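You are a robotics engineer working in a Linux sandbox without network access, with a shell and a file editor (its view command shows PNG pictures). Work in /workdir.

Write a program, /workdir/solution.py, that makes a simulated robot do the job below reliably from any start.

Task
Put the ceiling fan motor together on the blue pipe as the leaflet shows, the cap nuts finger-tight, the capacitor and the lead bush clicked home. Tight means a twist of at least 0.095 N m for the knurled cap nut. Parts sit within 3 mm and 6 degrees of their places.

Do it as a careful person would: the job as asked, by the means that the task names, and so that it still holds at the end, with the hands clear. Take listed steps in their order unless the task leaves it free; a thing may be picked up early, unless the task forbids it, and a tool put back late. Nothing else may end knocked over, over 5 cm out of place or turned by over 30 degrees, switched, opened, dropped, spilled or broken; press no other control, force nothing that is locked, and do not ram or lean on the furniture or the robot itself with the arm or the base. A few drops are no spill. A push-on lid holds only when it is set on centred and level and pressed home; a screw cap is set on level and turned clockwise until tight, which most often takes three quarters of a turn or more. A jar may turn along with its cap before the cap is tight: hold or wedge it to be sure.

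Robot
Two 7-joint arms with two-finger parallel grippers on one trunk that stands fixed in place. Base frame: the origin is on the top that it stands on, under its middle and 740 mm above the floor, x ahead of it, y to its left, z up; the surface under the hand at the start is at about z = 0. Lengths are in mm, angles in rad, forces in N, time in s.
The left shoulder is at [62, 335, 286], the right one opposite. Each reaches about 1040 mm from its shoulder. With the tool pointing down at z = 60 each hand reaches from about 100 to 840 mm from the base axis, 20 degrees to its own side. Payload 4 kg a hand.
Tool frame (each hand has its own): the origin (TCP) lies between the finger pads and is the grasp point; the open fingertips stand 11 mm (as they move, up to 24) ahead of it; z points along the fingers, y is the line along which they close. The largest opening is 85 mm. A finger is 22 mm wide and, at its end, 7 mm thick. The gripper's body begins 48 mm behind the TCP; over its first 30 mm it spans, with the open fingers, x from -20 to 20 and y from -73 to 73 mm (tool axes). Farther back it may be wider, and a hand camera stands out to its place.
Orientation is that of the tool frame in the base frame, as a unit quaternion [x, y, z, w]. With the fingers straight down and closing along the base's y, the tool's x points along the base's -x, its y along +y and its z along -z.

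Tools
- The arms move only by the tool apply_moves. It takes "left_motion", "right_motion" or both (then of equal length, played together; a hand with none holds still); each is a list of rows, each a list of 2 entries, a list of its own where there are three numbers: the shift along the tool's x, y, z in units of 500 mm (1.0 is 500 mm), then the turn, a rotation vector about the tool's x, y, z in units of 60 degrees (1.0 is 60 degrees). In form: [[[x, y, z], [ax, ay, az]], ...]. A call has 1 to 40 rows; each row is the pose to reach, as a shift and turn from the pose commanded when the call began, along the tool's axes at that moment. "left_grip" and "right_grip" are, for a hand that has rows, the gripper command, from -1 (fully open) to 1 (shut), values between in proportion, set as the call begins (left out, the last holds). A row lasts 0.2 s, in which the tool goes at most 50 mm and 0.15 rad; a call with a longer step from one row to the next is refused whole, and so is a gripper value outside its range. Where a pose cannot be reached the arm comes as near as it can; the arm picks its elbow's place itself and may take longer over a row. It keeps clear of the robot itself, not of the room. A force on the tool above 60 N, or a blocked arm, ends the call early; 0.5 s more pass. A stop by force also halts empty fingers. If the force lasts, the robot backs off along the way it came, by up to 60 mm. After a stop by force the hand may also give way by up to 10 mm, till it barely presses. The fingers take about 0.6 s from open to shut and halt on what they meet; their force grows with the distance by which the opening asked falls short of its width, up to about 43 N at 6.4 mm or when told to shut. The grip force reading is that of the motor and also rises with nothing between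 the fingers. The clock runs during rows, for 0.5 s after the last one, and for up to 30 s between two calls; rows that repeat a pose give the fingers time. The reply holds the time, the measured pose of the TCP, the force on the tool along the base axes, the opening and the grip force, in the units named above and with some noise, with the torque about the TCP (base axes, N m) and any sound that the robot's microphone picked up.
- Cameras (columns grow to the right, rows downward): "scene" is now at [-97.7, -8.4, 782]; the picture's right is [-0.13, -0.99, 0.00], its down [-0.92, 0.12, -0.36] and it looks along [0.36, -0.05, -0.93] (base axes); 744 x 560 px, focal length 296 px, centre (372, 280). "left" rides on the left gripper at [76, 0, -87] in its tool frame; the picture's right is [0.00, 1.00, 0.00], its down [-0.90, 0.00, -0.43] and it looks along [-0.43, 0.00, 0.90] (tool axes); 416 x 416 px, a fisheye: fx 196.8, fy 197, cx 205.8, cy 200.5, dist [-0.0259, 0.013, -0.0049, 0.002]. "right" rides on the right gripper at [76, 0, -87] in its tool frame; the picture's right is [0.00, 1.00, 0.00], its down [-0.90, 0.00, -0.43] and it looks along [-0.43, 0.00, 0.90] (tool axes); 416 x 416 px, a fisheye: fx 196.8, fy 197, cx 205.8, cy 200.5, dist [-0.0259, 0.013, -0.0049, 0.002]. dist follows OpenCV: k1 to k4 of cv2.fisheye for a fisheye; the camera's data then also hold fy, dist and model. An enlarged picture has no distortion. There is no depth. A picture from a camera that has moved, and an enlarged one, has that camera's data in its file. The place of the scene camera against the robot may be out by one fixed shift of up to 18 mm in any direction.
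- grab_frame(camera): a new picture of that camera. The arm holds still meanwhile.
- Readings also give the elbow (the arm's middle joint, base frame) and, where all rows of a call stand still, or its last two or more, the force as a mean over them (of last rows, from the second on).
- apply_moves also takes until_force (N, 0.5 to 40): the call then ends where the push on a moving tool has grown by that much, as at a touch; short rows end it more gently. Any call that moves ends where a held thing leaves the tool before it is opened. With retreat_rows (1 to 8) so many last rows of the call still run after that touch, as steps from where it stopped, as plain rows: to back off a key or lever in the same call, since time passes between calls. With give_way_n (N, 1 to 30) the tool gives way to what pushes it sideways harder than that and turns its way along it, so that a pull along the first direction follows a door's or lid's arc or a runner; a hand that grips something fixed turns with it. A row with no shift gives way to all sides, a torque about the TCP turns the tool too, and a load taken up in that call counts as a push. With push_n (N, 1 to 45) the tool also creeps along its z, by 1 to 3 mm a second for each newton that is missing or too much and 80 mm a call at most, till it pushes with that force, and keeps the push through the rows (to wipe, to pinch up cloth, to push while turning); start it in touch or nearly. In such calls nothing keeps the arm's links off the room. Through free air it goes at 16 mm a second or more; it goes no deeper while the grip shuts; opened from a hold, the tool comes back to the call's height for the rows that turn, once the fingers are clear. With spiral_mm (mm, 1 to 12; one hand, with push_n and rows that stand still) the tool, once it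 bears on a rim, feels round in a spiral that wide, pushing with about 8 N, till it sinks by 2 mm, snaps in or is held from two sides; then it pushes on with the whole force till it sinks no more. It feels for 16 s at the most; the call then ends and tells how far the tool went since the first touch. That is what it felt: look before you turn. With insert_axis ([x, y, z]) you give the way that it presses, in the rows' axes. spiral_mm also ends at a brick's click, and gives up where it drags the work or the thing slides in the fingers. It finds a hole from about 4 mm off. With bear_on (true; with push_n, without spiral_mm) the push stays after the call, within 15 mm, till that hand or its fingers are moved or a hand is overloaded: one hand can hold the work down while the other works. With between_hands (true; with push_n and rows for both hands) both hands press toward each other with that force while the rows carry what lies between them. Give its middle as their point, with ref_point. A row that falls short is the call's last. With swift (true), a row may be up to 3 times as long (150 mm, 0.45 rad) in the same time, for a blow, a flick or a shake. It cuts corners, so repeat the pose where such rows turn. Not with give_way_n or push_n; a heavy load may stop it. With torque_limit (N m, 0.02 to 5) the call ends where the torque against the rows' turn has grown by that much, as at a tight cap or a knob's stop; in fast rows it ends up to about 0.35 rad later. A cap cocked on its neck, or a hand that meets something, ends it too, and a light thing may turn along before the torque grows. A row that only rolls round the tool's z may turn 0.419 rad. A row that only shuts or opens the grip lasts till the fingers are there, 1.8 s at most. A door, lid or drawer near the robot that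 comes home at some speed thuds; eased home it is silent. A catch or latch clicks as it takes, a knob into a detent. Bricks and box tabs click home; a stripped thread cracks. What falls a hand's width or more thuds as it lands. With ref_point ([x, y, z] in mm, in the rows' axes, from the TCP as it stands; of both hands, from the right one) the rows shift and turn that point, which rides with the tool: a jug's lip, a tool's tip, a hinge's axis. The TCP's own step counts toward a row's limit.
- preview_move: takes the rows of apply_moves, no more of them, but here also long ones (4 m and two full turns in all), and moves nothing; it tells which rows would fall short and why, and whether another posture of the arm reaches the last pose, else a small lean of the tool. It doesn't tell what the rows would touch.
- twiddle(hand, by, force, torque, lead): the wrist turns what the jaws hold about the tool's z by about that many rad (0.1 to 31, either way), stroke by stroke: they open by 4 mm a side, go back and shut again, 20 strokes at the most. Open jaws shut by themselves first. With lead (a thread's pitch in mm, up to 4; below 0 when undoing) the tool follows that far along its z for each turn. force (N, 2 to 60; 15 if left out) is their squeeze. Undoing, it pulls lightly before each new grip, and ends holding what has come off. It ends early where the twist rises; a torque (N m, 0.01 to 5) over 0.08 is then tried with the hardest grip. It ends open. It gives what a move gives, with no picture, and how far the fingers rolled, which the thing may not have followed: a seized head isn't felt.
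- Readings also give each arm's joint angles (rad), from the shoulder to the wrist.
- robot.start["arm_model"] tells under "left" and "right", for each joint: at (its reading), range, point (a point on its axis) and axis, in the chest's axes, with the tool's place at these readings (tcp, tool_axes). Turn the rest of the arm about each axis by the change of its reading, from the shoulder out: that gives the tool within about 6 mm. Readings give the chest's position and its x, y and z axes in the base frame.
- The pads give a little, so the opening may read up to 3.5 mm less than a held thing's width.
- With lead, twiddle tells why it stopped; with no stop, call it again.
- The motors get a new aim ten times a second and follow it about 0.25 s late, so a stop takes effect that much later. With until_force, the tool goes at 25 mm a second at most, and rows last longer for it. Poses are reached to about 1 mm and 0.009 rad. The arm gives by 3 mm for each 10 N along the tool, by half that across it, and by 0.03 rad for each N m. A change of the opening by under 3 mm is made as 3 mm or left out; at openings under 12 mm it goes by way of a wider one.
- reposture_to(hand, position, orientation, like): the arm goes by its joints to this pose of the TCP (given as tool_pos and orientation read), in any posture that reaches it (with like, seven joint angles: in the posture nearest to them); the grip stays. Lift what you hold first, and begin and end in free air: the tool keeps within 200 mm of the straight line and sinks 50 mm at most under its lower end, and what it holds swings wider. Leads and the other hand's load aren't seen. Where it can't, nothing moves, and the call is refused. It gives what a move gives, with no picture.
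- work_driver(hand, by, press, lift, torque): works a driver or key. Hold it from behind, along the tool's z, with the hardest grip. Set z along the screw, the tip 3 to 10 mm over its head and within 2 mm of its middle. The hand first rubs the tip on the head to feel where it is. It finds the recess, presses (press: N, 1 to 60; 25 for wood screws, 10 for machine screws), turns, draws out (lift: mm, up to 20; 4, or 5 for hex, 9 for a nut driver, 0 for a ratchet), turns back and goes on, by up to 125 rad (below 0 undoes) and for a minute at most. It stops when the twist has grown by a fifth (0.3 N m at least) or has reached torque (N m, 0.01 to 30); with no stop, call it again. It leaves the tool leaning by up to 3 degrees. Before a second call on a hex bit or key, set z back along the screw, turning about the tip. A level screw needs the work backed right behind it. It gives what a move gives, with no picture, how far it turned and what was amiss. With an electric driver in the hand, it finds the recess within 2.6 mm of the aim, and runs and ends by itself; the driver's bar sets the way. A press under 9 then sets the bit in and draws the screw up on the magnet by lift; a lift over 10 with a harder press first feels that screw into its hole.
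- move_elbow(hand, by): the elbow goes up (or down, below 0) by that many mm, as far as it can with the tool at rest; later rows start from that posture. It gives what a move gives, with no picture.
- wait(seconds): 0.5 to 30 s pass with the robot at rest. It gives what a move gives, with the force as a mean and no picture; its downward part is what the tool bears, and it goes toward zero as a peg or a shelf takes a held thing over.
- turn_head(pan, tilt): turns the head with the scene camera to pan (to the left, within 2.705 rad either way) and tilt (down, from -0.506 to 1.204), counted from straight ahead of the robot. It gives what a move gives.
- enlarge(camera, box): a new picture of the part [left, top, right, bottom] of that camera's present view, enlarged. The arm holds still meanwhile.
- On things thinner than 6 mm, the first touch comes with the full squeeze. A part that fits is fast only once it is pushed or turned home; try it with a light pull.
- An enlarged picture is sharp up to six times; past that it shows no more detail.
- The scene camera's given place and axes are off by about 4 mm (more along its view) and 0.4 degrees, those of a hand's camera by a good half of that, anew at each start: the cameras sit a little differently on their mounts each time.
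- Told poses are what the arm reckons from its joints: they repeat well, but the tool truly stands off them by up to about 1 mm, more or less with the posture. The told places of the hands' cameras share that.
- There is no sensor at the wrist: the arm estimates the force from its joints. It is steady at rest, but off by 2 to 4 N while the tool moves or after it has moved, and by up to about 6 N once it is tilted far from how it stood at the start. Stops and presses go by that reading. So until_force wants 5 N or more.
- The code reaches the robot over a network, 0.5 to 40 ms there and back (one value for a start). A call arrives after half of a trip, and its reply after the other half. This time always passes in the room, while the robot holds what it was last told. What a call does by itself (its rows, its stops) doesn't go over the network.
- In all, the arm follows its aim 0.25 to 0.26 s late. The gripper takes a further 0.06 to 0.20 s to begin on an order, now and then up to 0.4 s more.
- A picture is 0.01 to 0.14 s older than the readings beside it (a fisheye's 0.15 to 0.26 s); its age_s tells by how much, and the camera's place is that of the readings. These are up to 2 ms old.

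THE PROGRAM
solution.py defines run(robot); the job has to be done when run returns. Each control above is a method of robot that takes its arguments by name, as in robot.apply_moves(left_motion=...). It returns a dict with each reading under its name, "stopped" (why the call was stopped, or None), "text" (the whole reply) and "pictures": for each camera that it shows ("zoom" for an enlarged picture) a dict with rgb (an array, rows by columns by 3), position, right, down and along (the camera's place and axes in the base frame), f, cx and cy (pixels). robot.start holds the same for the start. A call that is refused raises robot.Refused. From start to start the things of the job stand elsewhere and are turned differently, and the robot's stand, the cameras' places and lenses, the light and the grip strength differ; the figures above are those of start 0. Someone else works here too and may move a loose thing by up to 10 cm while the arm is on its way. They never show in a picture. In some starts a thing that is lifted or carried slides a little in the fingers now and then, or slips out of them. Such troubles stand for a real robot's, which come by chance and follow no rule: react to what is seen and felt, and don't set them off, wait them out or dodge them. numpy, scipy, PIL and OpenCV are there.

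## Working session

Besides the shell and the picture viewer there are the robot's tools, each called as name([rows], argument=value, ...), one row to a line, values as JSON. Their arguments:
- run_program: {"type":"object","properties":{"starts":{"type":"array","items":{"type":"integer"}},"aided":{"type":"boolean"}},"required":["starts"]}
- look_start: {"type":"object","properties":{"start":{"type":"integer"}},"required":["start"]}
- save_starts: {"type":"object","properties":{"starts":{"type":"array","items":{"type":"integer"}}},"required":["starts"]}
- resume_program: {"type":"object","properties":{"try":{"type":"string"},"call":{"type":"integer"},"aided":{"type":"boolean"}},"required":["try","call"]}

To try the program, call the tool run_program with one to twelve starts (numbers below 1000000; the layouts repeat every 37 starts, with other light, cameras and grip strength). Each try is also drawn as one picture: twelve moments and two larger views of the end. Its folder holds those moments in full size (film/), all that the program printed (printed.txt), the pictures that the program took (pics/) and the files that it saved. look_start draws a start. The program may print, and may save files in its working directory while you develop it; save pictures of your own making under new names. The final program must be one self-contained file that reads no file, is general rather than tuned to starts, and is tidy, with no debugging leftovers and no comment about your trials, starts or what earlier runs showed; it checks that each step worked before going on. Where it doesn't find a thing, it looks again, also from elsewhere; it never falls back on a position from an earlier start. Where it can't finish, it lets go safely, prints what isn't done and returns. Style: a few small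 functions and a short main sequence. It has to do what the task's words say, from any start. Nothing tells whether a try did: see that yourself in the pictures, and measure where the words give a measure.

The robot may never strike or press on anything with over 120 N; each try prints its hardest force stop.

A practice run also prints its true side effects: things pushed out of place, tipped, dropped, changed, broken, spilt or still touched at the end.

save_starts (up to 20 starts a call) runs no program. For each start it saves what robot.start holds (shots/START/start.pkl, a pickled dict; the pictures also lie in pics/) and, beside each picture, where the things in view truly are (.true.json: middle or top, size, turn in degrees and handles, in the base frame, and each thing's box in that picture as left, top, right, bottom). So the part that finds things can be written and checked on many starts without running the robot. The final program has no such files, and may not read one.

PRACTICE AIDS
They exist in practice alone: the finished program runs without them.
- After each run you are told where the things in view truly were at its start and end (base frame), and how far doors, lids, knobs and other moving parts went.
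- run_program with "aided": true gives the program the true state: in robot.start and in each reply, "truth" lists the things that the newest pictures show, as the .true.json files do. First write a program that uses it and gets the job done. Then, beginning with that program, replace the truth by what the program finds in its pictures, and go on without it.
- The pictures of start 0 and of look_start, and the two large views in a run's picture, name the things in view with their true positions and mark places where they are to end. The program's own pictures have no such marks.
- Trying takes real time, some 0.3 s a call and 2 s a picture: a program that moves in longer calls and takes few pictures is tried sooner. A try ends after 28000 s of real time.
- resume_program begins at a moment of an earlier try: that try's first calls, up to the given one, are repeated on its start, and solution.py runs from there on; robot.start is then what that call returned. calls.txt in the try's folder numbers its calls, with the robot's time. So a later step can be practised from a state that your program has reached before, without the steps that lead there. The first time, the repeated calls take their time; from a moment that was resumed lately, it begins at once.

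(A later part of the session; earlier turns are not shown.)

```bash
cd /workdir && cat src/f_*.py dev/hooks.py
```

```text
# ---------------------------------------------------------------- the steps of the leaflet

@dataclass(eq=False)
class Step:
    """Heights are those of the part's foot; xy and the guide are in the frame of the site."""
    name: str
    home: float = 0.          # where it ends
    held: float = 0.          # where it comes to rest in the fingers
    entry: float = 0.         # where it can first meet something
    guide: tuple = ()         # edges to aim it by, and their height
    xy: tuple = (0., 0.)
    yaws: tuple = FULL_TURN   # the headings it may have
    slack: float = 4.5        # how much higher it may seem to rest
    finish: str = ''
    aside: Thing = None       # instead of all that: this thing is to be moved to a free place

    def seat(self, site, yaw):
        return site @ shift(*self.xy, self.home) @ turn(z=yaw)

    def takes(self, thing):
        return thing.part == self.name and (not self.aside or apart(thing.pose, self.aside.pose) < thing.kind.radius + 25)


FLANGE, SHAFT = (KINDS['housing'].edges + STUD_ENDS, ON_PIPE), (KINDS['stator'].edges[:1], 44.7)
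HOUSING = Step('housing', ON_PIPE, ON_PIPE, 49, (KINDS['pipe'].edges, 0), yaws=(0.,))
STEPS = (
    Step('black bearing', 44, 46.5, 98, FLANGE, slack=2),
    Step('stator', 45, 45, 98, (KINDS['black bearing'].edges, 44)),
    Step('spacer', 82, 91, 163, SHAFT),
    Step('blue bearing', 91, 92.5, 163, SHAFT),
    Step('cover', 83, 83, 163, FLANGE, yaws=FULL_TURN[::6]),
    *(Step('washer', 86.6, 91, 98, ((end,), ON_PIPE), xy) for xy, end in zip(STUDS, STUD_ENDS)),
    *(Step('nut', 90, 96, 98, ((end,), ON_PIPE), xy, slack=2, finish='screw') for xy, end in zip(STUDS, STUD_ENDS)),
    Step('clip', 111, 111, 163, SHAFT, yaws=(0.,)),
    Step('capacitor', 114, 118.8, 163, (KINDS['clip'].edges, 111), (CUP, 0), finish='click'),
    Step('bush', 153, 153.8, 163, SHAFT, finish='click'))
SMALL_PARTS = [step.name for step in STEPS if KINDS[step.name].radius < 50 and step.name != 'washer']


# ---------------------------------------------------------------- choosing how to go about it

CLEAR = 190.    # fingertips and loads travel at this height
SPARE = 12.     # the fingers open this much wider than the part


@dataclass
class Grasp:
    arm: Arm
    thing: Thing       # as it is known on the table
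    part: Thing        # as it will be held: a lying capacitor may be taken as one that is to stand
    grip: np.ndarray   # the tool in the part's frame
    firm: bool         # if not, it is by the edge of the pads, and only good for getting the part out of a corner

    @property
    def pose(self):
        return self.part.pose @ self.grip

    @property
    def gap(self):
        return self.part.kind.width + (SPARE if self.firm else SPARE / 2)

    @property
    def flush(self):
        """Whether the part is so thin that the fingertips have to touch what it lies on."""
        return 0 < carry(self.grip, fingertip(self.part.kind.width) * UP)[2] < 1

    @property
    def load(self):
        return Thing(self.part.name.replace('leaning ', ''), inv(self.grip))


def grip_pose(kind, side, lean, depth, inset):
    """The tool in the frame of a part; the lower corner of the fingertips is this high and this far off the axis."""
    tips = shift(np.sign(lean) * (11 * np.cos(lean) - inset), 0, depth + 11 * abs(np.sin(lean)))
    return turn(z=side) @ tips @ pointing(0, lean) @ shift(z=-fingertip(kind.width))


def ways_to_raise(part):
    """(cost, part, grip, firm) of each way to take a part that lies on its side, so that it can be stood up."""
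    kind, downward = part.kind, np.arctan2(-part.pose[2, 1], -part.pose[2, 0])
    for lean in 1.13, .96, .8:
        beyond = min(5.5, (kind.radius - 1 - 11 * np.cos(lean)) / np.sin(lean))
        grip = turn(z=downward) @ shift(z=kind.height / 2) @ pointing(0, lean) @ shift(z=beyond - fingertip(kind.width))
        yield 5 * (1.13 - lean) + 5 * max(0, 1 - beyond), part, grip, True


def ways_to_hold(thing):
    """(cost, part, grip, firm) of each way to take a thing."""
    if thing.pose[2, 2] < .45:
        yield from ways_to_raise(thing)
        return
    kind, lying = thing.kind, thing.name == 'lying capacitor'
    on_ridge, on_ledge = (thing.name == 'washer' and abs(thing.pose[2, 3] - z) < 2 for z in (RIDGE, LEDGE))
    depth = -2.5 if on_ridge else kind.grip
    for side, lean in product((0, np.pi) if on_ridge or on_ledge else kind.sides, (0,) if on_ledge else kind.leans):
        inset = min(11 * np.cos(lean), 2.5 / max(np.tan(abs(lean)), 1e-6))
        cost = 15 * lying + (lean != 0) * (2 + 30 * (0 < depth < 1)) + 12 * lean ** 2
        yield cost, thing, shift(x=6 * on_ledge) @ grip_pose(kind, side, lean, depth, inset), True
    if thing.part in SMALL_PARTS:
        for side, lean in product(kind.sides, (.17, .26, .35, -.17, -.26, -.35)):
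            yield 25 + 15 * lying, thing, grip_pose(kind, side, lean, 1, 17), False
    for end in (0, np.pi) if lying else ():
        for cost, *way in ways_to_raise(Thing('capacitor', thing.pose @ turn(z=end) @ shift(-24, 0, 13.5) @ turn(y=np.pi / 2))):
            yield cost + 13 * end, *way


def lifted(pose, load=None):
    """The pose raised until the fingertips and the load are at travelling height."""
    height = min(carry(pose, (0, 0, 24))[2], (pose @ load.pose)[2, 3] if load else np.inf)
    return shift(z=max(0, CLEAR - height)) @ pose


def way_to_pick(grasp):
    """The grasp, the pose from which it is aimed, and the one above that."""
    hover = grasp.pose @ shift(z=-60)
    return [grasp.pose, hover, lifted(hover, grasp.load)]


def way_to_fit(seat, step, load):
    """The pose with the load at rest, one over it, one from which the guide is seen past the load, and one above."""
    rest, over = (at_height(seat, z) @ inv(load.pose) for z in (step.held, step.entry + 25))
    aside = shift(*unit(over[:2, 0]) * -(load.kind.solids[0][3] + 15)) @ over
    return [rest, over, aside, lifted(aside, load)]


def lowest(balls):
    return (balls[:, 2] - 1.2 * balls[:, 3]).min()


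def between(path, count=5):
    return [shift(*(at(b) - at(a)) * t) @ a for a, b in zip(path, path[1:]) for t in np.arange(count) / count] + path[-1:]


def load_balls(poses, load):
    return raised(np.vstack([Thing(load.name, pose @ load.pose).rims() for pose in poses]), 0)


def crowding(bench, balls, loose):
    """A cost for coming near things; infinite on touching one."""
    room = bench.room(balls, loose).min(0)
    return np.inf if room.min() < -1.5 else .15 * (np.maximum(12 - room, 0) ** 2).sum()


def path_cost(bench, arm, path, gap, loose):
    """What speaks against taking the hand through these poses, the last of them first; infinite if it cannot."""
    joints = [arm.joints_for(pose) for pose in path]
    if any(q is None or (abs(q) > LIMITS).any() for q in joints):
        return np.inf
    balls = hand_balls(between(path), gap)
    if lowest(balls) < -1.5:
        return np.inf
    now = None if arm.parked else arm.joints_for(arm.pose)
    strain = max(0, (np.abs(joints) - LIMITS + .3).max()) + max(0, .75 - min(q[3] for q in joints))
    over_other_arm = apart(path[0] @ shift(z=-HAND), shift(*arm.shoulder * (1, -1, 1)))
    strain += .2 * max(0, abs(joints[0][4]) - .8) + max(0, 170 - over_other_arm) / 20
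    cost = crowding(bench, balls, loose) + 20 * strain + 10 * max(0, np.ptp(joints, axis=0).max() - .9)
    if joints[-1][0] * arm.left > 1.2:
        swing = hand_balls([arm.swung(path[-1], share) for share in np.arange(.3, 1, .1)], gap)
        cost += 4 + min(30, crowding(bench, swing + (0, 0, 0, 10), []))
    return cost + (3 if now is None else .3 * abs(joints[-1] - now).max()) + .2 * abs(joints[0][6])


def cheapest(options, further_cost):
    """The best of the (cost, option) pairs once the further cost is added, or None."""
    best, least = None, np.inf
    for cost, option in sorted(options, key=lambda pair: pair[0]):
        if cost >= least:
            break
        cost += further_cost(option, least - cost)
        if cost < least:
            best, least = option, cost
    return best




# ================= development hooks
import pickle, sys, time, traceback
np.set_printoptions(precision=1, suppress=True, linewidth=200)
_LOG = open('log.txt', 'w'); _FITS = []; _S = {'n': 0, 't': 0, 'truth': []}
def _log(*a): print('%4d %6.0f' % (_S['n'], _S['t']), *a, file=_LOG, flush=True)
def _p(pose): return '[%.1f %.1f %.1f | tilt %.1f yaw %.1f]' % (*at(pose), np.degrees(np.arccos(min(1, abs(pose[2, 2])))), np.degrees(heading(pose)))
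class _Robot:
    def __init__(s, r): s.r = r; s.Refused = r.Refused; s.start = r.start
    def __getattr__(s, name):
        def f(**k):
            try: rep = getattr(s.r, name)(**k)
            except s.Refused as e: _log('   REFUSED', name, e, np.array(k.get('position', 0)), np.array(k.get('like', 0))); raise
            _S['n'] += 1; _S['t'] = rep.get('time', _S['t'])
            for v in (rep.get('pictures') or {}).values(): v['id'] = _S['n']
            side = k.get('hand') or next((a for a in ('left', 'right') if a + '_motion' in k), None)
            extra = {a: (round(b, 2) if isinstance(b, float) else b) for a, b in k.items() if a in ('until_force', 'spiral_mm', 'left_grip', 'right_grip', 'by', 'camera')}
            if side and side + '_tool_pos' in rep:
                _log('    .', name[:5], side[0], extra or '', np.array(rep[side + '_tool_pos']), 'F', np.array(rep[side + '_ft_force']), 'gap', rep[side + '_finger_gap'], 'gf', rep[side + '_gripper_force'], rep['stopped'] or '', ('HEARD' + rep['text'].partition('heard:')[2][:40].split('\n')[0]) if 'heard:' in rep['text'] else '')
            else: _log('    .', name[:5], extra or '', rep['text'][:150] if name == 'preview_move' and 'short' in rep['text'] else '')
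            if rep.get('truth') and rep.get('pictures'): _S['truth'] = rep['truth']
            return rep
        return f
def _near(pose):
    T = [t for t in _S['truth'] if 'centre' in t]
    if not T: return ''
    t = min(T, key=lambda t: length(np.array(t['centre']) - at(pose) - (0, 0, t['size'][2] / 2)))
    return 'TRUTH %s %s foot %s tilt %s yaw %s' % (t['name'][-12:], t['centre'], t['foot_top_z'][0], t['tilt'], t['yaw'])
_fit = fit
def fit(model, spread, reach):
    x, q = _fit(model, spread, reach); who = sys._getframe(1).f_code.co_name
    if who == 'refine': who = sys._getframe(2).f_code.co_name
    a, b = model(0 * x), model(x)
    strip = lambda v: {k: w for k, w in v.items() if k != 'rgb'}
    _FITS.append(dict(who=who, q=q, x=x, step=_S.get('step'), before=[(strip(v), p, e) for v, p, e in a], after=[(strip(v), p, e) for v, p, e in b]))
    pickle.dump(_FITS, open('fits.pkl', 'wb'))
    _log('  fit', who, 'q %.2f' % q, 'x', ' '.join('%.2f' % v if s > .15 else '%.3f' % v for v, s in zip(x, spread)), _p(b[0][1]), _near(b[0][1]))
    return x, q
def _trace(cls, name, show=None):
    old = getattr(cls, name)
    def new(self, *a):
        if not show: _log(name, *(getattr(x, 'name', None) or getattr(x, 'side', None) or (x[0] if isinstance(x, np.ndarray) else '') for x in a))
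        if name == 'handle': _S['step'] = a[0].name
        r = old(self, *a)
        if show: _log(name, show(self, r, *a))
        return r
    setattr(cls, name, new)
for _n in "search", "handle", "look_into", 'survey', 'set_down', 'put', 'confirm', 'calibrate', 'empty_pipe': _trace(Fitter, _n)
_trace(Bench, 'set_site', lambda b, r, *a: _p(b.site))
_trace(Bench, 'update', lambda b, r, *a: '; '.join('%s %.0f,%.0f %d' % (t.name, *at(t.pose)[:2], 100 * t.score) for t in b.loose))
_trace(Fitter, 'prepare', lambda f, r: (_p(f.bench.housing.pose), f.head_error, [a.lens_error * (1, 1, 1, 1e3, 1e3, 1e3) for a in f.arms]))
_trace(Fitter, 'sight', lambda f, g, *a: '%s %s %s tool %s' % (g.arm.side, g.part.name, _p(g.part.pose), _p(g.pose)))
_print = print
def print(*a, **k):
    _print(*a, **k)
    if 'file' not in k:
        _log('TROUBLE', *a); _S['troubles'] = _S.get('troubles', 0) + 1
        if _S['troubles'] > CAP: raise _Enough()
class _Enough(BaseException): pass
if FAST:
    for _s in STEPS:
        if _s.finish == 'screw': _s.home = 95.3
    def screw(arm, step): arm.call('twiddle', hand=arm.side, by=3, force=15, torque=.15, lead=.8)
if UPTO is not None: STEPS = STEPS[:UPTO]
_STATES = {}; _install = Fitter.install
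def _save(f, step):
    b = f.bench; T = lambda ts: [(t.name, t.pose, t.score) for t in ts]
    if step in STEPS:
        _STATES[STEPS.index(step)] = dict(call=_S['n'], bench={k: v for k, v in vars(b).items() if k not in ('loose', 'fixed', 'housing')}, loose=T(b.loose), fixed=T(b.fixed),
            head=f.head_error, arms=[(a.lens_error, a.parked) for a in f.arms])
        pickle.dump(_STATES, open('states.pkl', 'wb'))
def _restore(f):
    import base64, zlib
    st = pickle.loads(zlib.decompress(base64.b64decode(STATE))); b = f.bench = Bench.__new__(Bench); vars(b).update(st['bench'])
    b.loose, b.fixed = ([Thing(*t) for t in st[k]] for k in ('loose', 'fixed')); b.housing = b.fixed[1]; f.head_error = st['head']
    for a, (e, p) in zip(f.arms, st['arms']): a.lens_error, a.parked = e, p
def install(f, step): _save(f, step); return _install(f, step)
Fitter.install = install
if STATE:
    Fitter.prepare = _restore; Fitter.take_stock = lambda f: None; STEPS = STEPS[FROM:]
_run = run
def run(robot):
    try: _run(_Robot(robot))
    except _Enough: _log('CAP')
    except Exception: _log(traceback.format_exc()); raise
    _log('END')
```

```bash
cd /workdir && sed -n 1,300p src/g_*.py
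```

```text
# ---------------------------------------------------------------- getting about

def porch(arm):
    return shift(330, 330 * arm.left, 340) @ pointing(0)


def leg_cost(bench, arm, start, end):
    """What speaks against going by the joints from one pose to the next: little room, or a wide swing."""
    a, b = arm.joints_for(start), arm.joints_for(end)
    if a is None or b is None:
        return 1e4
    passed = [arm.pose_for(a + (b - a) * t) for t in np.linspace(0, 1, 25)]
    balls = np.vstack([hand_balls(passed, arm.gap)] + ([load_balls(passed, arm.load)] if arm.load else []))
    room = min(bench.room(balls, bench.loose).min(), (balls[:, 2] - balls[:, 3]).min() - 40)
    track, line = np.array([at(pose) for pose in passed]), np.linspace(at(start), at(end), 25)
    swing = max(length(track[:, None] - line).min(1).max() - 190, line[:, 2].min() - track[:, 2].min() - 45)
    return 10 * max(0, 20 - room) + max(0, swing)


def routes(bench, arm, pose):
    """Ways from where the hand is to a pose, each a list of poses, the best first."""
    middle = shift(330, 120 * arm.left, 340) @ pointing(-.66 * arm.left)
    above, ahead = [shift(z=90) @ arm.pose, shift(z=90) @ pose], [arm.swung(arm.pose, 0), arm.swung(pose, 0)]
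    ways = [[], above[:1], above[1:], [middle], [porch(arm)], ahead[:1], ahead[1:], above, [above[0], middle, above[1]],
            [ahead[0], middle], [middle, ahead[1]]]
    while ways:
        best = cheapest([(rank, rank) for rank in range(len(ways))], lambda rank, _: sum(
            leg_cost(bench, arm, a, b) for a, b in zip([arm.pose, *ways[rank]], [*ways[rank], pose])))
        yield ways.pop(best) + [pose]


def go(bench, arm, pose):
    """Takes a hand to a pose in free air, by a way round where the direct one is tight or refused."""
    if alike(arm.pose, pose, 40, .2):
        return arm.move(pose)
    withdraw(arm, [])
    for route in islice(routes(bench, arm, pose), 4):
        with suppress(NoWay):
            for point in route:
                arm.jump(point)
            return
    raise Failed('the arm finds no way there')


def withdraw(arm, poses):
    """Backs out through these poses and up to travelling height, also where a move ends early."""
    for pose in poses + [None]:
        for _ in range(2):
            goal = lifted(arm.pose, arm.load) if pose is None else pose
            if not alike(arm.pose, goal, 6, .06):
                arm.glide(goal)


def park(bench, arm):
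    """Takes a hand up, out of the way of the other one and of the head's view."""
    if not arm.parked:
        go(bench, arm, porch(arm)) if bench else arm.jump(porch(arm))
        arm.jump(shift(550, 330 * arm.left, 620) @ pointing(0, 1.3))
        arm.parked = True


def viewpoint(bench, arms, points, eyes):
    """An arm and a pose that aim its camera at the first point and show the others, away from these places if it can."""
    options = []
    for arm, yaw, lean in product(arms, FULL_TURN[::2], (0, -.35, .245, .7)):
        tool = shift(z=CLEAR + 25) @ pointing(yaw, lean)
        eye, sight = arm.camera(tool)['position'], tool[:3, :3] @ (-.15, 0, 1)
        pose = shift(*(points[0] - eye - sight * (points[0, 2] - eye[2]) / sight[2])) @ tool
        nearness = sum(length(arm.camera(pose)['position'] - used) < 110 for used in eyes)
        options.append((6 * lean ** 2 + 10 * nearness, (arm, pose)))

    def further_cost(option, limit):
        arm, pose = option
        cost, eye = path_cost(bench, arm, [pose], OPEN, bench.loose), arm.camera(pose)['position']
        return cost + (cost < limit and 16 * np.mean([bench.hidden(eye, point, bench.loose) for point in points]))

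    return cheapest(options, further_cost)


def round_about(point, radius):
    return point + raised(np.vstack([(0, 0), ring(radius, count=6)]), 0)


# ---------------------------------------------------------------- measuring and fitting one part

def check_hold(arm):
    """Looks how the load sits in the fingers, since it may have slid."""
    load, kind = arm.load, arm.load.kind
    sunk = [shift(*arm.pose[2, :3] * -depth) @ load.pose for depth in np.arange(0, min(25, kind.height - kind.grip), 3)]
    view = arm.look(np.vstack([outline(arm.camera(arm.pose), arm.pose @ pose, kind.edges)[0] for pose in sunk]))
    pivot, rim = shift(*carry(load.pose, (kind.grip + 5) * UP)), raised(ring(kind.solids[0][3]), 0)

    def measure(pose, spread=(.7, .2, .3, .005, .015, .02), reach=2.5):
        def slid(x):
            return pivot @ shift(*x[:3]) @ turn(*x[3:5]) @ inv(pivot) @ pose @ turn(z=x[5])

        x, quality = fit(lambda x: [(view, arm.pose @ slid(x), kind.edges)], spread, reach)
        return quality, length(carry(slid(x), rim) - carry(load.pose, rim)).max(), slid(x)

    quality, moved, pose = measure(load.pose)
    if quality < .6 or moved > 1.5:
        others = [measure(load.pose, (4, .3, 4, .005, .08, .08), 6), *map(measure, sunk[1:])]
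        quality, moved, pose = max((quality + .1 * (moved < 1.5), moved, pose), *others, key=lambda result: result[0])
    if quality > .25 and moved > .8:
        load.pose = pose


def aimed_seat(bench, arm, step, seat):
    """The seat, corrected by a close look at the step's guide."""
    edges, height = step.guide
    expected = bench.site @ shift(z=height)
    found, quality = refine([arm.look_at(expected, edges)], expected, edges, (1.5, 1.5, .2, 0, 0, .03))
    return found @ inv(expected) @ seat if quality > .2 else seat


def lower(arm, step, seat):
    """Lowers the load to its seat, and feels round for the way in if it comes to rest too high."""
    def tool(foot):
        return at_height(seat, foot) @ inv(arm.load.pose)

    arm.heard_snap, highest = False, step.held + step.slack
    arm.move(tool(step.entry + 25))
    arm.move(tool(step.entry + 4))
    arm.feel(tool(step.held - 2.5))
    if arm.foot() > highest:
        check_hold(arm)
    for _ in range(2):
        if arm.foot() > highest:
            arm.spiral()
            if arm.foot() > step.held:
                arm.feel(shift(z=step.held - 2.5 - arm.foot()) @ arm.pose)
    if arm.foot() > highest or not arm.holds(arm.load.kind):
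        raise Failed('it did not go down into its place')


def click(arm, step):
    """Presses the load home."""
    for force in 12, 20, 30:
        if not arm.heard_snap:
            arm.feel(shift(z=-16) @ arm.pose, force, 1)
    if not arm.heard_snap and arm.foot() > step.home + .8:
        raise Failed('it did not click')


def turn_back(bench, arm, step):
    """Brings a load back to its bearing if it has dragged the housing or the clip round."""
    x, y, _ = at(inv(bench.site) @ arm.pose @ arm.load.pose)
    angle = np.angle(complex(x, y) / complex(*step.xy))
    if abs(angle) > .035:
        arm.move(bench.site @ turn(z=-angle) @ inv(bench.site) @ arm.pose)


def screw(arm, step):
    """Runs a nut down until it is tight; takes it off again if it binds at once or never."""
    for count in range(1, 6):
        stopped = arm.call('twiddle', hand=arm.side, by=25, force=15, torque=.15, lead=.8)
        if stopped:
            break
        arm.feel(shift(z=max(step.home + 1.5, step.held - 2.7 * count) - arm.foot()) @ arm.pose)
    if stopped and 'torque' in stopped and count > 1:
        return
    for _ in range(4):
        if arm.gap > 5 and arm.foot() < step.entry + 6:
            arm.call('twiddle', hand=arm.side, by=-25, force=30, lead=-.8)
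            arm.grip(0)
            arm.feel(shift(z=step.entry + 8 - arm.foot()) @ arm.pose)
    raise Failed('it did not run down tight')


def is_seated(arm, thing):
    edges = thing.kind.edges
    view = arm.look_at(thing.pose, edges)
    for xy in np.vstack([(0, 0), ring(2, count=4)]):
        found, quality = refine([view], shift(*xy) @ thing.pose, edges, (1, 1, 1.5, 0, 0, .03))
        if quality > .35 and alike(found, thing.pose, 3, .09):
            return True
    return False


# ---------------------------------------------------------------- the fitter

class Fitter:
    def __init__(self, robot):
        self.robot, self.arms = robot, [Arm(robot, 'left'), Arm(robot, 'right')]
        self.head_error, self.bench = np.zeros(3), None
        self.tried = []     # the arms and tool poses that were used in vain in this step
        self.eyes = []      # where the hand cameras have looked from in this step
        self.chances = 0    # how often the part may still be offered to its seat as it is held

    def holder(self):
        return next((arm for arm in self.arms if arm.load), None)

    def at_work(self):
        """The arm that is not parked."""
        return self.arms[self.arms[0].parked]

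    def doubt(self, arm, pose):
        return sum(20 * alike(pose, tried, 50, .6) + 6 * (apart(pose, tried) < 120) for used, tried in self.tried if used is arm)

    def travel(self, arm, pose):
        for other in self.arms:
            if other is not arm:
                park(self.bench, other)
        if arm.parked:
            arm.jump(porch(arm))
        go(self.bench, arm, pose)

    # ------------------------------------------------------------ finding things

    def head_view(self, points):
        pixels = project(self.head, points)
        box = np.clip([pixels.min(0), pixels.max(0)], 0, self.head['rgb'].shape[1::-1]).ravel()
        view = self.robot.enlarge(camera='scene', box=box.tolist())['pictures']['zoom']
        return dict(view, position=view['position'] + self.head_error)

    def table_plan(self):
        for arm in self.arms:
            park(self.bench, arm)
        self.robot.turn_head(pan=0, tilt=1.204)
        self.head = self.robot.grab_frame(camera='scene')['pictures']['scene']
        tiles = [self.head_view(raised(middle + patch((-265, 265), (-255, 255)), 0))
                 for middle in patch((110, 620), (-440, 40, 520))]
        return Plan(tiles + [dict(self.head, position=self.head['position'] + self.head_error)], (-200, -750), (1000, 800))

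    def survey(self):
        self.bench.start_over(self.table_plan())

    def prepare(self):
        """Finds the housing, learns from it how the three cameras sit, and then finds the parts."""
        self.bench = Bench(self.table_plan())
        housing = self.bench.housing
        view = self.head_view(carry(housing.pose, raised(ring(100), housing.kind.level)))
        from_head = refine([view], housing.pose, housing.kind.edges, (6, 6, 12, 0, 0, 0), 4)[0]
        for arm in self.arms:
            self.calibrate(arm)
        self.head_error += at(self.bench.housing.pose) - at(from_head)
        self.survey()

    def calibrate(self, arm):
        """Looks at the empty housing from four sides: that gives its place and the error of the hand's camera."""
        pose, kind, views = self.bench.housing.pose, KINDS['housing'], []
        away = at(pose) - arm.shoulder
        for twist, back, height in (-2.36, 0, 215), (-.79, 70, 200), (.79, 0, 135), (2.36, 0, 215):
            tool = shift(*at(pose)[:2], height) @ pointing(np.arctan2(away[1], away[0]) + twist) @ shift(x=-back)
            if arm.joints_for(tool) is not None:
                self.travel(arm, tool)
                views.append(arm.look(carry(pose, raised(ring(90 if views else 120), kind.level))))
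            if len(views) == 1:
                for _, found in Plan(views, at(pose)[:2] - 200, at(pose)[:2] + 200).find(HOUSING_ON_PIPE)[:1]:
                    pose = at_height(found, ON_PIPE) @ turn(z=heading(pose))
        if len(views) > 2:
            x, quality = fit(lambda x: [(corrected(view, x[:6]), shift(*x[6:]) @ pose, kind.edges) for view in views],
                             (2, 2, 2, .004, .004, .004, 4, 4), 14)
            if quality < .5:
                raise Failed('the housing does not look as it should')
            arm.lens_error += x[:6]
            views = [corrected(view, x[:6]) for view in views]
            pose = turned_to_studs(views, shift(*x[6:]) @ pose, STEEL, 59)
            self.bench.set_site(refine(views, pose, STUD_ENDS, (0, 0, 0, 0, 0, .02), 2)[0])

    def vantage(self, points, arms=()):
        """Takes a hand, one of these if it can, to a new place from which most of the points are seen."""
        choice = viewpoint(self.bench, arms, points, self.eyes) or viewpoint(self.bench, self.arms, points, self.eyes)
        if not choice:
            raise Failed('there is no place to look from')
        arm, pose = choice
        self.eyes.append(arm.camera(pose)['position'])
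        self.travel(arm, pose)
        arm.grip(OPEN)
        return arm

    def look_into(self, points, arms=()):
        """Takes in what lies round the first of these points."""
        xy = points[0, :2]
        try:
            view = self.vantage(points, arms).look(raised(xy + ring(125), points[0, 2] / 2))
        except Failed as trouble:
            return print(f'looking: {trouble}')
        self.bench.update(Plan([view], xy - 190, xy + 190))
        self.bench.mark_seen(view['position'], xy)

    def search(self, names):
        """Looks into the places that no camera has seen, until parts of all these names are known."""
        for _ in range(12):
            if self.bench.lacks(names) and len(self.bench.unseen):
                places = self.bench.hiding_place()
                self.bench.unseen = self.bench.unseen[length(self.bench.unseen - places[0]) > 20]
                self.look_into(raised(places, 5))

    def study(self, thing):
        """Finds what a plan does not show: how a big or a fallen part leans, and where it has its studs or holes."""
        kind, fallen = thing.kind, thing.name in self.bench.upset - {'capacitor', 'stator'}
        count = 3 if fallen else {'cover': 1, 'housing': 2, 'leaning stator': 2}.get(thing.name, 0)
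        top, views = carry(thing.pose, kind.height * UP), []
        for _ in range(count):
            arm = self.vantage(round_about(top, 10), [self.at_work()]) if views else self.at_work()
            views.append(arm.look(np.vstack([round_about(at(thing.pose), 1.3 * kind.radius + 10), round_about(top, kind.radius)])))
        if fallen:
            thing.pose = tumbled(views, thing)
        if thing.name == 'cover':
```

```bash
cd /workdir && sed -n 301,600p src/g_*.py
```

```text
            pose = refine(views, thing.pose, kind.edges[:1], (3, 3, fallen, .02 * fallen, .02 * fallen, 0), 5)[0]
            thing.pose = turned_to_studs(views, pose, -RED, 2)
        if thing.name == 'housing':
            thing.pose = turned_to_studs(views, refine(views, thing.pose, kind.edges, (6, 6, 6, .1, .1, 0), 8)[0], STEEL, 59)
        if thing.name == 'leaning stator':
            thing.name = 'stator'
            thing.pose = refine(views, tilted_stator(views, thing.pose), thing.kind.edges, (2, 2, 2, .03, .03, 0), 4)[0]

    # ------------------------------------------------------------ planning

    def plan_fit(self, arm, load, step):
        """The seat, turned as suits the arm best, or None if the load cannot be fitted as it is held."""
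        if step.aside or load.name != step.name or -load.pose[2, 2] < np.cos(load.kind.lean):
            return None
        seats = [step.seat(self.bench.site, yaw) for yaw in step.yaws]
        options = [(self.doubt(arm, seat @ inv(load.pose)), seat) for seat in seats]
        return cheapest(options, lambda seat, _: path_cost(
            self.bench, arm, way_to_fit(seat, step, load), load.kind.width + SPARE, self.bench.loose))

    def plan_rest(self, arm, load):
        """The tool pose that stands the load on a free place where both hands can take it again, or None."""
        bench, gap = self.bench, load.kind.width + SPARE
        release = shift(z=max(0, -lowest(hand_balls([inv(load.pose)], gap)))) @ inv(load.pose)
        _, part, grip, _ = min(ways_to_hold(Thing(load.name, np.eye(4))), key=lambda way: way[0])

        def further_cost(place, limit):
            cost = path_cost(bench, arm, [place @ release, lifted(place @ release, load)], gap, bench.loose)
            if cost > limit:
                return cost
            again = [path_cost(bench, other, [place @ part.pose @ grip, lifted(place @ part.pose @ grip)], gap, bench.loose)
                     for other in self.arms]
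            return cost + min(*again, 40) + min(max(again), 20) / 4

        yaws = [heading(bench.site)] if load.name == 'housing' else FULL_TURN[::2]
        places = [(cost, shift(*xy) @ turn(z=yaw)) for cost, xy in bench.free_spots(load.kind.radius) for yaw in yaws]
        place = cheapest([(cost + self.doubt(arm, place @ release), place) for cost, place in places], further_cost)
        return None if place is None else place @ release

    def parts_for(self, step):
        """The parts that the step can use, but for those that were often tried in vain."""
        return [thing for thing in self.bench.loose
                if step.takes(thing) and sum(apart(thing.pose, tried) < 30 for _, tried in self.tried) < 5]

    def plan_grasp(self, step):
        """The best way to take a part for this step, or None."""
        def further_cost(grasp, limit):
            arm, others, path = grasp.arm, self.bench.others(grasp.thing), way_to_pick(grasp)
            cost = path_cost(self.bench, arm, path, grasp.gap, others)
            if cost < limit:
                eye = arm.camera(path[1])['position']
                cost += min(30, crowding(self.bench, load_balls(between(path)[1:], grasp.load), others))
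                cost += 3 * sum(self.bench.hidden(eye, point, others) for point in grasp.thing.rims()[:12:3])
            return cost + 12 * (cost < limit and (not grasp.firm or self.plan_fit(arm, grasp.load, step) is None))

        return cheapest([(cost + 20 * (1 - thing.score) + self.doubt(arm, part.pose @ grip), Grasp(arm, thing, part, grip, firm))
                         for thing in self.parts_for(step) for cost, part, grip, firm in ways_to_hold(thing)
                         for arm in self.arms], further_cost)

    def sight(self, step):
        """Finds a part for the step, looks at it and its neighbours from above and plans the grasp."""
        looked, studied = None, []
        for _ in range(10):
            grasp = self.plan_grasp(step)
            thing = grasp.thing if grasp else next((thing for thing in self.parts_for(step) if thing not in studied), None)
            if thing in studied:
                return grasp
            if not thing:
                break
            if looked is not None and apart(thing.pose, looked) < 60:
                self.study(thing)
                studied.append(thing)
            else:
                looked, top = thing.pose, at(thing.pose) + (thing.kind.height + 3) * UP
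                self.look_into(round_about(top, thing.kind.radius), [grasp.arm] if grasp else ())
        raise Missing(f'no {step.name} was found where it can be taken')

    # ------------------------------------------------------------ handling

    def pick(self, step):
        grasp = self.sight(step)
        arm, part, kind, path = grasp.arm, grasp.part, grasp.part.kind, way_to_pick(grasp)
        self.tried.append((arm, grasp.pose))
        grasp.thing.score = 0
        self.travel(arm, path[2])
        if not arm.can_follow(path[1::-1]):
            raise Failed('the arm cannot get there')
        arm.grip(grasp.gap)
        try:
            arm.move(path[1])
            pose = locate(arm.look_at(part.pose, kind.edges), part) if kind.edges else part.pose
            if pose is None:
                raise Failed('it is not there as expected')
            part.pose = pose
            arm.move(grasp.pose @ shift(z=-50))
            arm.feel(grasp.pose, 8, 4)
            if not alike(arm.pose, grasp.pose, 2.5, .03):
                raise Failed('the fingers met something')
            if grasp.flush:
                arm.feel(shift(z=-3.5) @ grasp.pose, 6, 1)
            arm.grip(0)
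            if not arm.holds(kind):
                arm.grip(grasp.gap)
                raise Failed('the fingers did not get it')
            self.take_over(grasp)
        finally:
            withdraw(arm, [arm.pose @ shift(z=-60)] if arm.load else path[1:2])
        if not arm.holds(kind):
            raise Failed('it slipped out')

    def take_over(self, grasp):
        """Notes the part as held, centred by the closing pads, and the place under it as not yet seen."""
        pose = inv(grasp.arm.pose) @ grasp.part.pose
        grasp.arm.load = Thing(grasp.part.name, shift(y=-(inv(grasp.arm.pose) @ grasp.pose)[1, 3]) @ pose)
        self.bench.loose.remove(grasp.thing)
        if grasp.thing.kind.radius > 50:
            self.bench.unseen = np.vstack([self.bench.unseen, at(grasp.thing.pose)[:2] + patch(*[range(-40, 41, 10)] * 2)])
        self.tried.pop()
        self.chances = 3 * grasp.firm

    def set_down(self, arm):
        load, pose = arm.load, self.plan_rest(arm, arm.load)
        if pose is None:
            raise Failed('there is no place to set it down')
        self.tried.append((arm, pose))
        self.travel(arm, lifted(pose, load))
        if not arm.can_follow([pose]):
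            raise Failed('the arm cannot get there')
        try:
            highest = (pose @ load.pose)[2, 3] + 6
            arm.move(shift(z=30) @ pose)
            arm.feel(shift(z=-5) @ pose, 6)
            if arm.foot() > highest and load.kind.edges:
                check_hold(arm)
            if arm.foot() > highest or not arm.holds(load.kind):
                raise Failed('it did not get down to the table')
            standing = arm.pose @ load.pose
            arm.grip(load.kind.width + SPARE + 6)
            arm.load = None
            self.bench.loose.append(Thing(load.name, shift(*at(standing)[:2]) @ turn(z=heading(standing))))
            self.tried.pop()
        finally:
            withdraw(arm, [])

    def put(self, arm, step, seat):
        path, felt = way_to_fit(seat, step, arm.load), False
        self.tried.append((arm, seat @ inv(arm.load.pose)))
        self.chances -= 1
        self.travel(arm, path[3])
        try:
            arm.move(path[2])
            check_hold(arm)
            seat = aimed_seat(self.bench, arm, step, seat)
            lower(arm, step, seat)
            if step.finish == 'click':
                click(arm, step)
            if step.finish == 'screw':
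                self.chances = 0
                screw(arm, step)
            elif any(step.xy):
                turn_back(self.bench, arm, step)
                seat = shift(*(at(arm.pose @ arm.load.pose) - at(seat))[:2]) @ seat
            arm.grip(arm.load.kind.width + SPARE)
            arm.load, felt = None, True
            withdraw(arm, [shift(z=50) @ arm.pose])
        except Failed:
            if step.finish or not arm.lost_load():
                raise
            print(f'{step.name}: it slipped out over its place')
            self.bench.upset.add(step.name)
        finally:
            withdraw(arm, [])
        self.confirm(arm, Thing(step.name, seat), felt)

    def confirm(self, arm, fitted, felt):
        """Looks whether the part sits in its place; one that was felt to go home is doubted only if it turns up elsewhere."""
        for _ in range(3):
            if is_seated(arm, fitted):
                return self.bench.fixed.append(fitted)
            self.eyes.append(arm.camera(arm.pose)['position'])
            arm = self.vantage(round_about(carry(fitted.pose, (fitted.kind.level + 8) * UP), 10), [arm])
        known = self.bench.count(fitted.name)
        self.survey()
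        if not felt or self.bench.count(fitted.name) > known:
            raise Failed('it is not to be seen in its place')
        print(f'{fitted.name}: it was felt to go home, but the pictures do not bear that out')
        self.bench.fixed.append(fitted)

    def recover(self, name):
        """Allows for a part of this name having fallen, and looks for it if it has left the fingers."""
        self.bench.upset.add(name)
        if self.holder() and self.holder().lost_load():
            self.survey()

    # ------------------------------------------------------------ the job

    def handle(self, step):
        """Takes a part for the step and fits it, setting it down for a better grip where that is needed."""
        self.tried = []
        for _ in range(16):
            arm = self.holder()
            try:
                if not arm:
                    self.pick(step)
                elif self.chances and (seat := self.plan_fit(arm, arm.load, step)) is not None:
                    return self.put(arm, step, seat)
                elif step.aside:
                    return self.set_down(arm)
                else:
                    self.set_down(arm)
            except Missing:
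                raise
            except Failed as trouble:
                print(f'{step.name}: {trouble}')
                self.recover(step.name)
        raise Failed(f'the {step.name} could not be put in its place')

    def put_aside(self, thing):
        with suppress(Missing):
            self.handle(Step(thing.part, aside=thing))

    def install(self, step):
        """Carries out a step; where its part cannot be had, looks anew, searches, and clears away what may be in the way."""
        cleared, self.eyes = [], []
        for attempt in range(6):
            with suppress(Missing):
                return self.handle(step)
            if attempt % 2:
                if step.name in self.bench.upset:
                    self.look_into(round_about(at(self.bench.site) + 85 * UP, 60))
                self.search([step.name] * (1 + (attempt > 1) * self.bench.count(step.name)))
                continue
            for thing in [t for t in self.bench.in_the_way(step.name) if attempt and t.part not in cleared][:1]:
                cleared.append(thing.part)
                self.put_aside(thing)
            self.survey()
        self.handle(step)

    def take_stock(self):
        """Makes sure of the small parts before the housing is filled, since some may lie in the pipe under it."""
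        self.search(SMALL_PARTS)
        if self.bench.lacks(SMALL_PARTS):
            self.empty_pipe()

    def empty_pipe(self):
        """Lifts the housing off, takes out what lies in the pipe and puts the housing back."""
        bench = self.bench
        bench.loose.append(replace(bench.fixed.pop()))
        self.put_aside(bench.housing)
        for _ in range(6):
            self.look_into(round_about(at(bench.site) + 5 * UP, 53))
            inside = [thing for thing in bench.loose if thing.kind.width and apart(thing.pose, bench.site) < 60]
            if inside:
                self.put_aside(inside[0])
            elif not bench.lacks(SMALL_PARTS):
                break
        self.install(HOUSING)
        self.calibrate(self.at_work())

    def stand_clear(self):
        """Sets down what is still held and takes both hands away."""
        for arm, _ in product(self.arms, range(3)):
            try:
                if arm.load:
                    self.set_down(arm)
                park(self.bench, arm)
            except Failed as trouble:
                print(f'{arm.side} hand: {trouble}')
                if arm.load:
                    arm.lost_load()


def run(robot):
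    fitter, steps = Fitter(robot), list(STEPS)
    try:
        fitter.prepare()
        fitter.take_stock()
        while steps:
            fitter.install(steps[0])
            steps.pop(0)
    except Failed as trouble:
        print(f'Stopped, since {trouble}. Not fitted:', ', '.join(step.name for step in steps))
    fitter.stand_clear()
```

```bash
cd /workdir && cat /tmp/t2b.py; echo ----; cat /tmp/t3.py; echo ----; cat /tmp/sub.py; echo ---; cat dev/lib.py | head -60; ls runs | tail -30; df -h . | tail -1
```

```text
exec(open('/workdir/dev/lib.py').read())
P=pic_of('022_start39'); v=load(P[111]); 
p=Plan([v],np.array((384,145))-190,np.array((384,145))+190)
print(p.find(KINDS['spacer']))
i,j=(np.array((377,160))-p.low).astype(int)
print((p.masks['yellower'][i-13:i+14,j-13:j+14]*9.9).astype(int))
----
# old against new finder on all hand-camera plans
import glob,re
OLD={}; 
for f in sorted(glob.glob('/tmp/src_022/*.py')): exec(compile(open(f).read(),f,'exec'),OLD) if False else None
import types,sys
m=types.ModuleType('old'); sys.modules['old']=m
exec(''.join(open(f).read() for f in sorted(glob.glob('/tmp/src_022/*.py'))),m.__dict__)
exec(open('/workdir/dev/lib.py').read())
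def job(run):
    P=pic_of(run); out=[]; xy=None; n=0
    for l in open(f'/workdir/runs/{run}/log.txt'):
        if ' look_into ' in l: xy=np.array(re.search(r'\[(.*?)\]',l)[1].split(),float)[:2]
        elif ' update ' in l and xy is not None:
            i=int(l.split()[0]); v=load(P[i]); known=[(a,np.array(b,float)) for a,*b in re.findall(r'([a-z ]+) (-?\d+),(-?\d+) \d+',l.split(' update ')[1])]
            a=m.Plan([v],xy-190,xy+190).find(m.KINDS['spacer']); b=Plan([v],xy-190,xy+190).find(KINDS['spacer']); n+=len(a)
            for tag,A,B in ('LOST',a,b),('NEW',b,a):
                for s,p in A:
                    if not any(apart(p,q)<6 for _,q in B):
                        k=min(known,key=lambda k:length(k[1]-at(p)[:2])); out.append(f'{run} {i} {tag} {s:.2f} {at(p)[:2].round()} near {k[0].strip()} {length(k[1]-at(p)[:2]):.0f}')
            xy=None
    return '\n'.join(out+[f'{run} n={n}'])
from multiprocessing import Pool
for l in Pool(2).imap(job,sorted(os.path.basename(r) for r in glob.glob('/workdir/runs/022_*'))): print(l)
----
def sub(p,*pairs):
    p='/workdir/src/'+p; s=open(p).read()
    for a,b in pairs:
        assert s.count(a)==1,(p,a,s.count(a)); s=s.replace(a,b)
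    open(p,'w').write(s)
def cut(p,a,b):
    s=open('/workdir/src/'+p).read(); i=s.index(a); return s[i:s.index(b,i)]
---
import glob, pickle, json, sys, time
import numpy as np
from PIL import Image, ImageDraw
for _f in sorted(glob.glob('/workdir/src/*.py')): exec(compile(open(_f).read(),_f,'exec'))
np.set_printoptions(precision=2,suppress=True,linewidth=220)
def load(path):
    c=json.load(open(path+'.json'))
    for k in('position','right','down','along'): c[k]=np.array(c[k])
    c['rgb']=np.array(Image.open(path+'.png').convert('RGB')); return c
def overlay(view,items,size=416,text=''):
    k=size/view['rgb'].shape[1]; im=Image.fromarray((255*(view['rgb']/255)**.7).astype(np.uint8)).resize((size,int(view['rgb'].shape[0]*k)),Image.LANCZOS); d=ImageDraw.Draw(im)
    for pose,edges in items:
        for u,v in project(view,outline(view,pose,edges)[0])*k: d.ellipse([u-1,v-1,u+.5,v+.5],fill=(0,255,255))
    d.text((2,2),text,fill=(255,255,0)); return im
def sheet(ims,cols,out='/tmp/m.png'):
    w,h=max(i.width for i in ims),max(i.height for i in ims); M=Image.new('RGB',(w*cols,h*((len(ims)+cols-1)//cols)))
    for k,i in enumerate(ims): M.paste(i,(k%cols*w,k//cols*h))
    M.save(out)
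NAMES={'black-sealed bearing':'black bearing','blue-sealed bearing':'blue bearing','rewound fan stator':'stator','brass spacer':'spacer','brown top cover':'cover','red fibre washer':'washer','knurled cap nut':'nut','capacitor clip':'clip','white running capacitor':'lying capacitor','black lead bush':'bush','studded rotor housing':'housing'}
import os
def pics(run): return [f[:-4] for f in sorted(glob.glob(f'/workdir/runs/{run}/pics/*.png'),key=lambda f:int(os.path.basename(f).split('_')[0])) if not os.path.basename(f).startswith('000')]
def pic_of(run):
    """call number of the log -> picture path"""
    ids=[int(l.split()[0]) for l in open(f'/workdir/runs/{run}/log.txt') if ' . enlar' in l or ' . grab_' in l]
    return dict(zip(ids,pics(run)))
def ortho(views,low,high,level=10,k=1,gain=1.3):
    xy=np.stack(np.meshgrid(np.arange(low[0],high[0],1/k),np.arange(low[1],high[1],1/k),indexing='ij'),-1)
    pts=np.dstack([xy,np.full(xy.shape[:2],level)]); im=np.full(pts.shape,np.nan,np.float32)
    for v in views: im=np.where(np.isnan(im),colours_at(v,project(v,pts)),im)
    return Image.fromarray(np.clip(np.exp(np.nan_to_num(im))*gain,0,255).astype(np.uint8)[::-1,::-1])
def show_fits(run,pick,cols=4,size=380,out='/tmp/m.png',which='after'):
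    P=pic_of(run); ims=[]
    for f in pickle.load(open(f'/workdir/runs/{run}/fits.pkl','rb')):
        for v,p,e in f[which]:
            if pick(f,v['id']): ims.append(overlay(dict(v,rgb=load(P[v['id']])['rgb']),[(p,e)],size,'%d %s %s q%.2f'%(v['id'],f['step'],f['who'],f['q'])))
    sheet(ims,cols,out); return len(ims)
018_start1
018_start12
018_start4
019_start0
019_start13
019_start16
019_start17
019_start2
019_start4
019_start8
019_start9
020_start1
020_start10
020_start11
020_start12
020_start3
020_start5
020_start6
020_start7
021_start3
022_start11
022_start14
022_start15
022_start18
022_start19
022_start3
022_start39
022_start41
022_start42
022_start45
/dev/vda        252G  3.7G   78G   5% /
```

```bash
cd /workdir && cat dev/fake.py; cat /tmp/L; cat /tmp/drops.py
```

```text
exec(open('/workdir/dev/lib.py').read())
import io, contextlib, traceback
RealPlan=Plan
class Refused(Exception): pass
def truth_things(truth):
    out=[]
    for t in truth:
        n=NAMES.get(t['name']) or {'stator rest':'rest'}.get(t['name'])
        if not n: continue
        c=np.array(t['centre']); y=np.radians(t['yaw'])
        if n=='clip': p=shift(*c[:2])@turn(z=y)@shift(-19)
        elif n=='stator': n='leaning stator'; p=shift(*c[:2])
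        elif n=='washer': p=shift(*c[:2])@turn(z=y)
        elif n=='housing': continue
        else: p=shift(*c[:2])@turn(z=y)
        out.append(Thing(n,p))
    W=[t for t in out if t.name=='washer']
    if W: out.append(Thing('rail',shift(*np.mean([at(w.pose) for w in W],0))@turn(z=heading(W[0].pose))))
    return out
class FakeRobot:
    Refused=Refused
    def __init__(s,start,world):
        s.st=pickle.load(open(f'/workdir/shots/{start}/start.pkl','rb')); s.world=world; s.log=[]; s.pose={}; s.gap={}; s.lens={}
        for a in 'left','right':
            p=shift(*s.st[a+'_tool_pos']); p[:3,:3]=Rotation.from_quat(s.st[a+'_orientation']).as_matrix(); s.pose[a]=p; s.gap[a]=85.
            s.lens[a]=carried_view(inv(p),s.st['pictures'][a])
    def reply(s,stopped=None,text='',**k):
        r={'stopped':stopped,'text':text,**k}
        for a in s.pose:
            r[a+'_tool_pos']=at(s.pose[a]).copy(); r[a+'_orientation']=Rotation.from_matrix(s.pose[a][:3,:3]).as_quat(); r[a+'_finger_gap']=s.gap[a]
        return r
    def step_width(s): return KINDS[s.step.name].width+2
    def wait(s,seconds): return s.reply()
    def turn_head(s,pan,tilt): return s.reply()
    def view(s,camera): return s.st['pictures']['scene'] if camera=='scene' else carried_view(s.pose[camera],s.lens[camera])
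    def grab_frame(s,camera): s.log.append('pic'); return {'pictures':{camera:s.view(camera)}}
    def enlarge(s,camera,box):
        s.log.append('pic')
        assert box[2]>box[0]+5 and box[3]>box[1]+5, box
        return {'pictures':{'zoom':s.view(camera)}}
    def reposture_to(s,hand,position,orientation,like=None):
        p=shift(*position); p[:3,:3]=Rotation.from_quat(orientation).as_matrix(); s.pose[hand]=p; s.log.append('jump'); return s.reply()
    def preview_move(s,**k): return {'text':'every row is in reach'}
    def twiddle(s,hand,by,force,lead,torque=None):
        s.turns=getattr(s,'turns',0)+1; s.pose[hand]=shift(z=-1.5)@s.pose[hand]; s.gap[hand]=20; return s.reply(None if s.turns%3 else 'the twist at the wrist rose to the torque asked for')
    def apply_moves(s,until_force=None,push_n=None,spiral_mm=None,insert_axis=None,**k):
        a='left' if 'left_motion' in k else 'right'; rows=k[a+'_motion']; assert 1<=len(rows)<=40; s.log.append('move')
        prev=np.eye(4)
        for sh,ro in rows:
            c=shift(*np.array(sh)*500)@turn(*np.array(ro)*np.pi/3); d=inv(prev)@c; prev=c
            assert length(at(d))<=50 and length(spin(d))<=.15,(at(d),spin(d))
        s.pose[a]=s.pose[a]@c; text=''
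        arm=next((x for x in s.fitter.arms if x.side==a),None)
        if until_force and arm.load:
            floor=(s.step.held if s.gap[a]<s.step_width() else 0) if apart(s.pose[a]@arm.load.pose,s.fitter.bench.site)<90 else 0
            if until_force>10: floor=s.step.home; text='heard: snap'
            foot=(s.pose[a]@arm.load.pose)[2,3]
            if foot<floor: s.pose[a]=shift(z=floor-foot)@s.pose[a]
        if a+'_grip' in k:
            assert -1<=k[a+'_grip']<=1
            s.gap[a]=(1-k[a+'_grip'])/2*85
            if s.gap[a]<1:
                near=min((t for t in s.world if t.name not in('rail','rest')),key=lambda t:apart(t.pose,s.pose[a])+100*(not t.name.endswith(s.step.name)))
                s.world.remove(near); s.gap[a]=near.kind.width-1.5
            elif arm.load and apart(s.pose[a]@arm.load.pose,s.fitter.bench.housing.pose)>90:
                p=s.pose[a]@arm.load.pose; s.world.append(Thing(arm.load.name,shift(*at(p)[:2])@turn(z=heading(p))))
        return s.reply(text=text)
def trial(start):
    global Plan, shows_dark_end, refine, fit, turned_to_studs, tilted_stator
    d=pickle.load(open(f'/workdir/runs/015_start{start}/data.pkl','rb')); t0=time.time()
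    real=RealPlan(d['tiles']+[d['cam']],(-200,-750),(1000,800)); world=truth_things(d['truth']); rb=FakeRobot(start,world); out=[]
    world+=[Thing(n,shift(x,y)) for n,x,y in {0:[('nut',300,-41)],9:[('spacer',395,88)]}.get(start,[])]
    class FakePlan(RealPlan):
        def __init__(s,views,low,high): s.eye,s.low,s.high=views[0]['position'],np.array(low),np.array(high)
        def share(s,colour,points): return np.zeros(points.shape[:-2])+(colour=="seen")*(abs(points-(s.low+s.high)/2).max()<170)
        def slide(s,xy,a,b): return xy
        def table(s): return real.table()
        def clearance(s,p): return real.clearance(p)
        def find(s,kind):
            if kind is LEAFLET: return real.find(kind)
            return [(.9,t.pose.copy()) for t in world if t.kind is kind and t.name!='housing' and (abs(at(t.pose)[:2]-(s.low+s.high)/2)<140).all()]
    Plan=FakePlan
    shows_dark_end=lambda *a:True
    refine=lambda views,pose,*a:(pose,.9)
    fit=lambda model,spread,reach:(model(np.zeros(len(spread))) and np.zeros(len(spread)),.9)
    turned_to_studs=lambda views,pose,*a:pose@turn(z=.1)
    tilted_stator=lambda views,pose:pose@turn(.3 if start==9 else 0)
    class F(Fitter):
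        def table_plan(s):
            for arm in s.arms: park(s.bench,arm)
            s.head=d['cam']; out.append('SURVEY'); return real
        def look_into(s,p,arms=()):
            super().look_into(p,arms); a=s.at_work(); arms or out.append('look %d,%d %s(%d,%d)'%(*p[0,:2],a.side[0],*at(a.pose)[:2]))
        def handle(s,step): rb.step=step; super().handle(step)
        def take_over(s,g):
            out.append(f'{g.arm.side[0]} pick {g.thing.name} lean {np.degrees(np.arccos(-g.pose[2,2])):.0f}'+' EDGE'*(not g.firm)+' swing %.1f'%g.arm.joints_for(g.pose)[0]); super().take_over(g)
        def set_down(s,arm): super().set_down(arm); out.append('set down %s'%at(s.bench.loose[-1].pose)[:2].round())
    f=F(rb); rb.fitter=f; lines=[]
    try:
        f.prepare(); world.append(Thing('housing',f.bench.housing.pose)); lines.append(f'== {start} prepare {time.time()-t0:.0f}s jumps {rb.log.count("jump")} unseen {len(f.bench.unseen)} '+', '.join(t.name+('' if any(w.name==t.name and apart(w.pose,t.pose)<35 for w in world) else '(FALSE %d,%d)'%tuple(at(t.pose)[:2])) for t in f.bench.loose if not any(w.name==t.name and apart(w.pose,t.pose)<35 for w in world))+' missing: '+', '.join(w.name for w in world if w.name!='housing' and not any(w.name==t.name and apart(w.pose,t.pose)<35 for t in f.bench.loose)))
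        out.clear(); t1=time.time(); f.take_stock(); lines.append(f'  stock {time.time()-t1:5.1f}s '+'; '.join(out))
        for step in STEPS:
            if not any(w.name.endswith(step.name) for w in world): lines.append('  (no %s)'%step.name); continue
            rb.step=step; t1=time.time(); out.clear(); rb.log.clear(); buf=io.StringIO()
            try:
                with contextlib.redirect_stdout(buf): f.install(step)
            finally: lines.append(f'  {step.name:14s}{time.time()-t1:5.1f}s j{rb.log.count("jump")} m{rb.log.count("move")} p{rb.log.count("pic")} '+'; '.join(out)[:200]+' '+buf.getvalue().replace('\n',' / ')[:200])
        f.stand_clear()
    except Exception: lines.append(traceback.format_exc()[-900:])
    return '\n'.join(lines)
if __name__=='__main__':
    from multiprocessing import Pool
    for l in Pool(2).imap(trial,[int(a) for a in sys.argv[1:]]): print(l,flush=True)
#!/bin/bash
# L run_start from to [width]
awk -v a=$2 -v b=$3 '$1>=a && $1<=b' /workdir/runs/$1/log.txt | grep -v -E '\. enlar|\. previ *$| update |turn_|grab_' | sed 's/; the commanded pose.*one//; s/ 0\.000//g; s/ -0\.000//g; s/^ *\([0-9]*\) *[0-9]* */\1 /; s/ gf [0-9.]*//' | cut -c1-${4:-190}
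import re,sys,glob
for f in sorted(sum((glob.glob(f'/workdir/runs/{r}_start*/log.txt') for r in sys.argv[1:]),[])):
    L=open(f).read().split('\n')
    for i,l in enumerate(L):
        if 'TROUBLE' in l and ('slipped' in l or 'left the tool' in l):
            name=l.split('TROUBLE')[1].split(':')[0].strip()
            ev=next((x for x in L[max(0,i-12):i][::-1] if 'left the tool' in x and 'TROUBLE' not in x),'')
            m=re.search(r'\. (\w+) \w .*?(\[.*?\])',ev)
            nxt=[x for x in L[i:] if 'fit' in x and 'TRUTH' in x and name.split()[-1] in x.split('TRUTH')[1]][:1]
            print(f.split('/')[-2],l.split()[0],name,m.groups() if m else '', '->', nxt[0].split('TRUTH')[1] if nxt else '')
```

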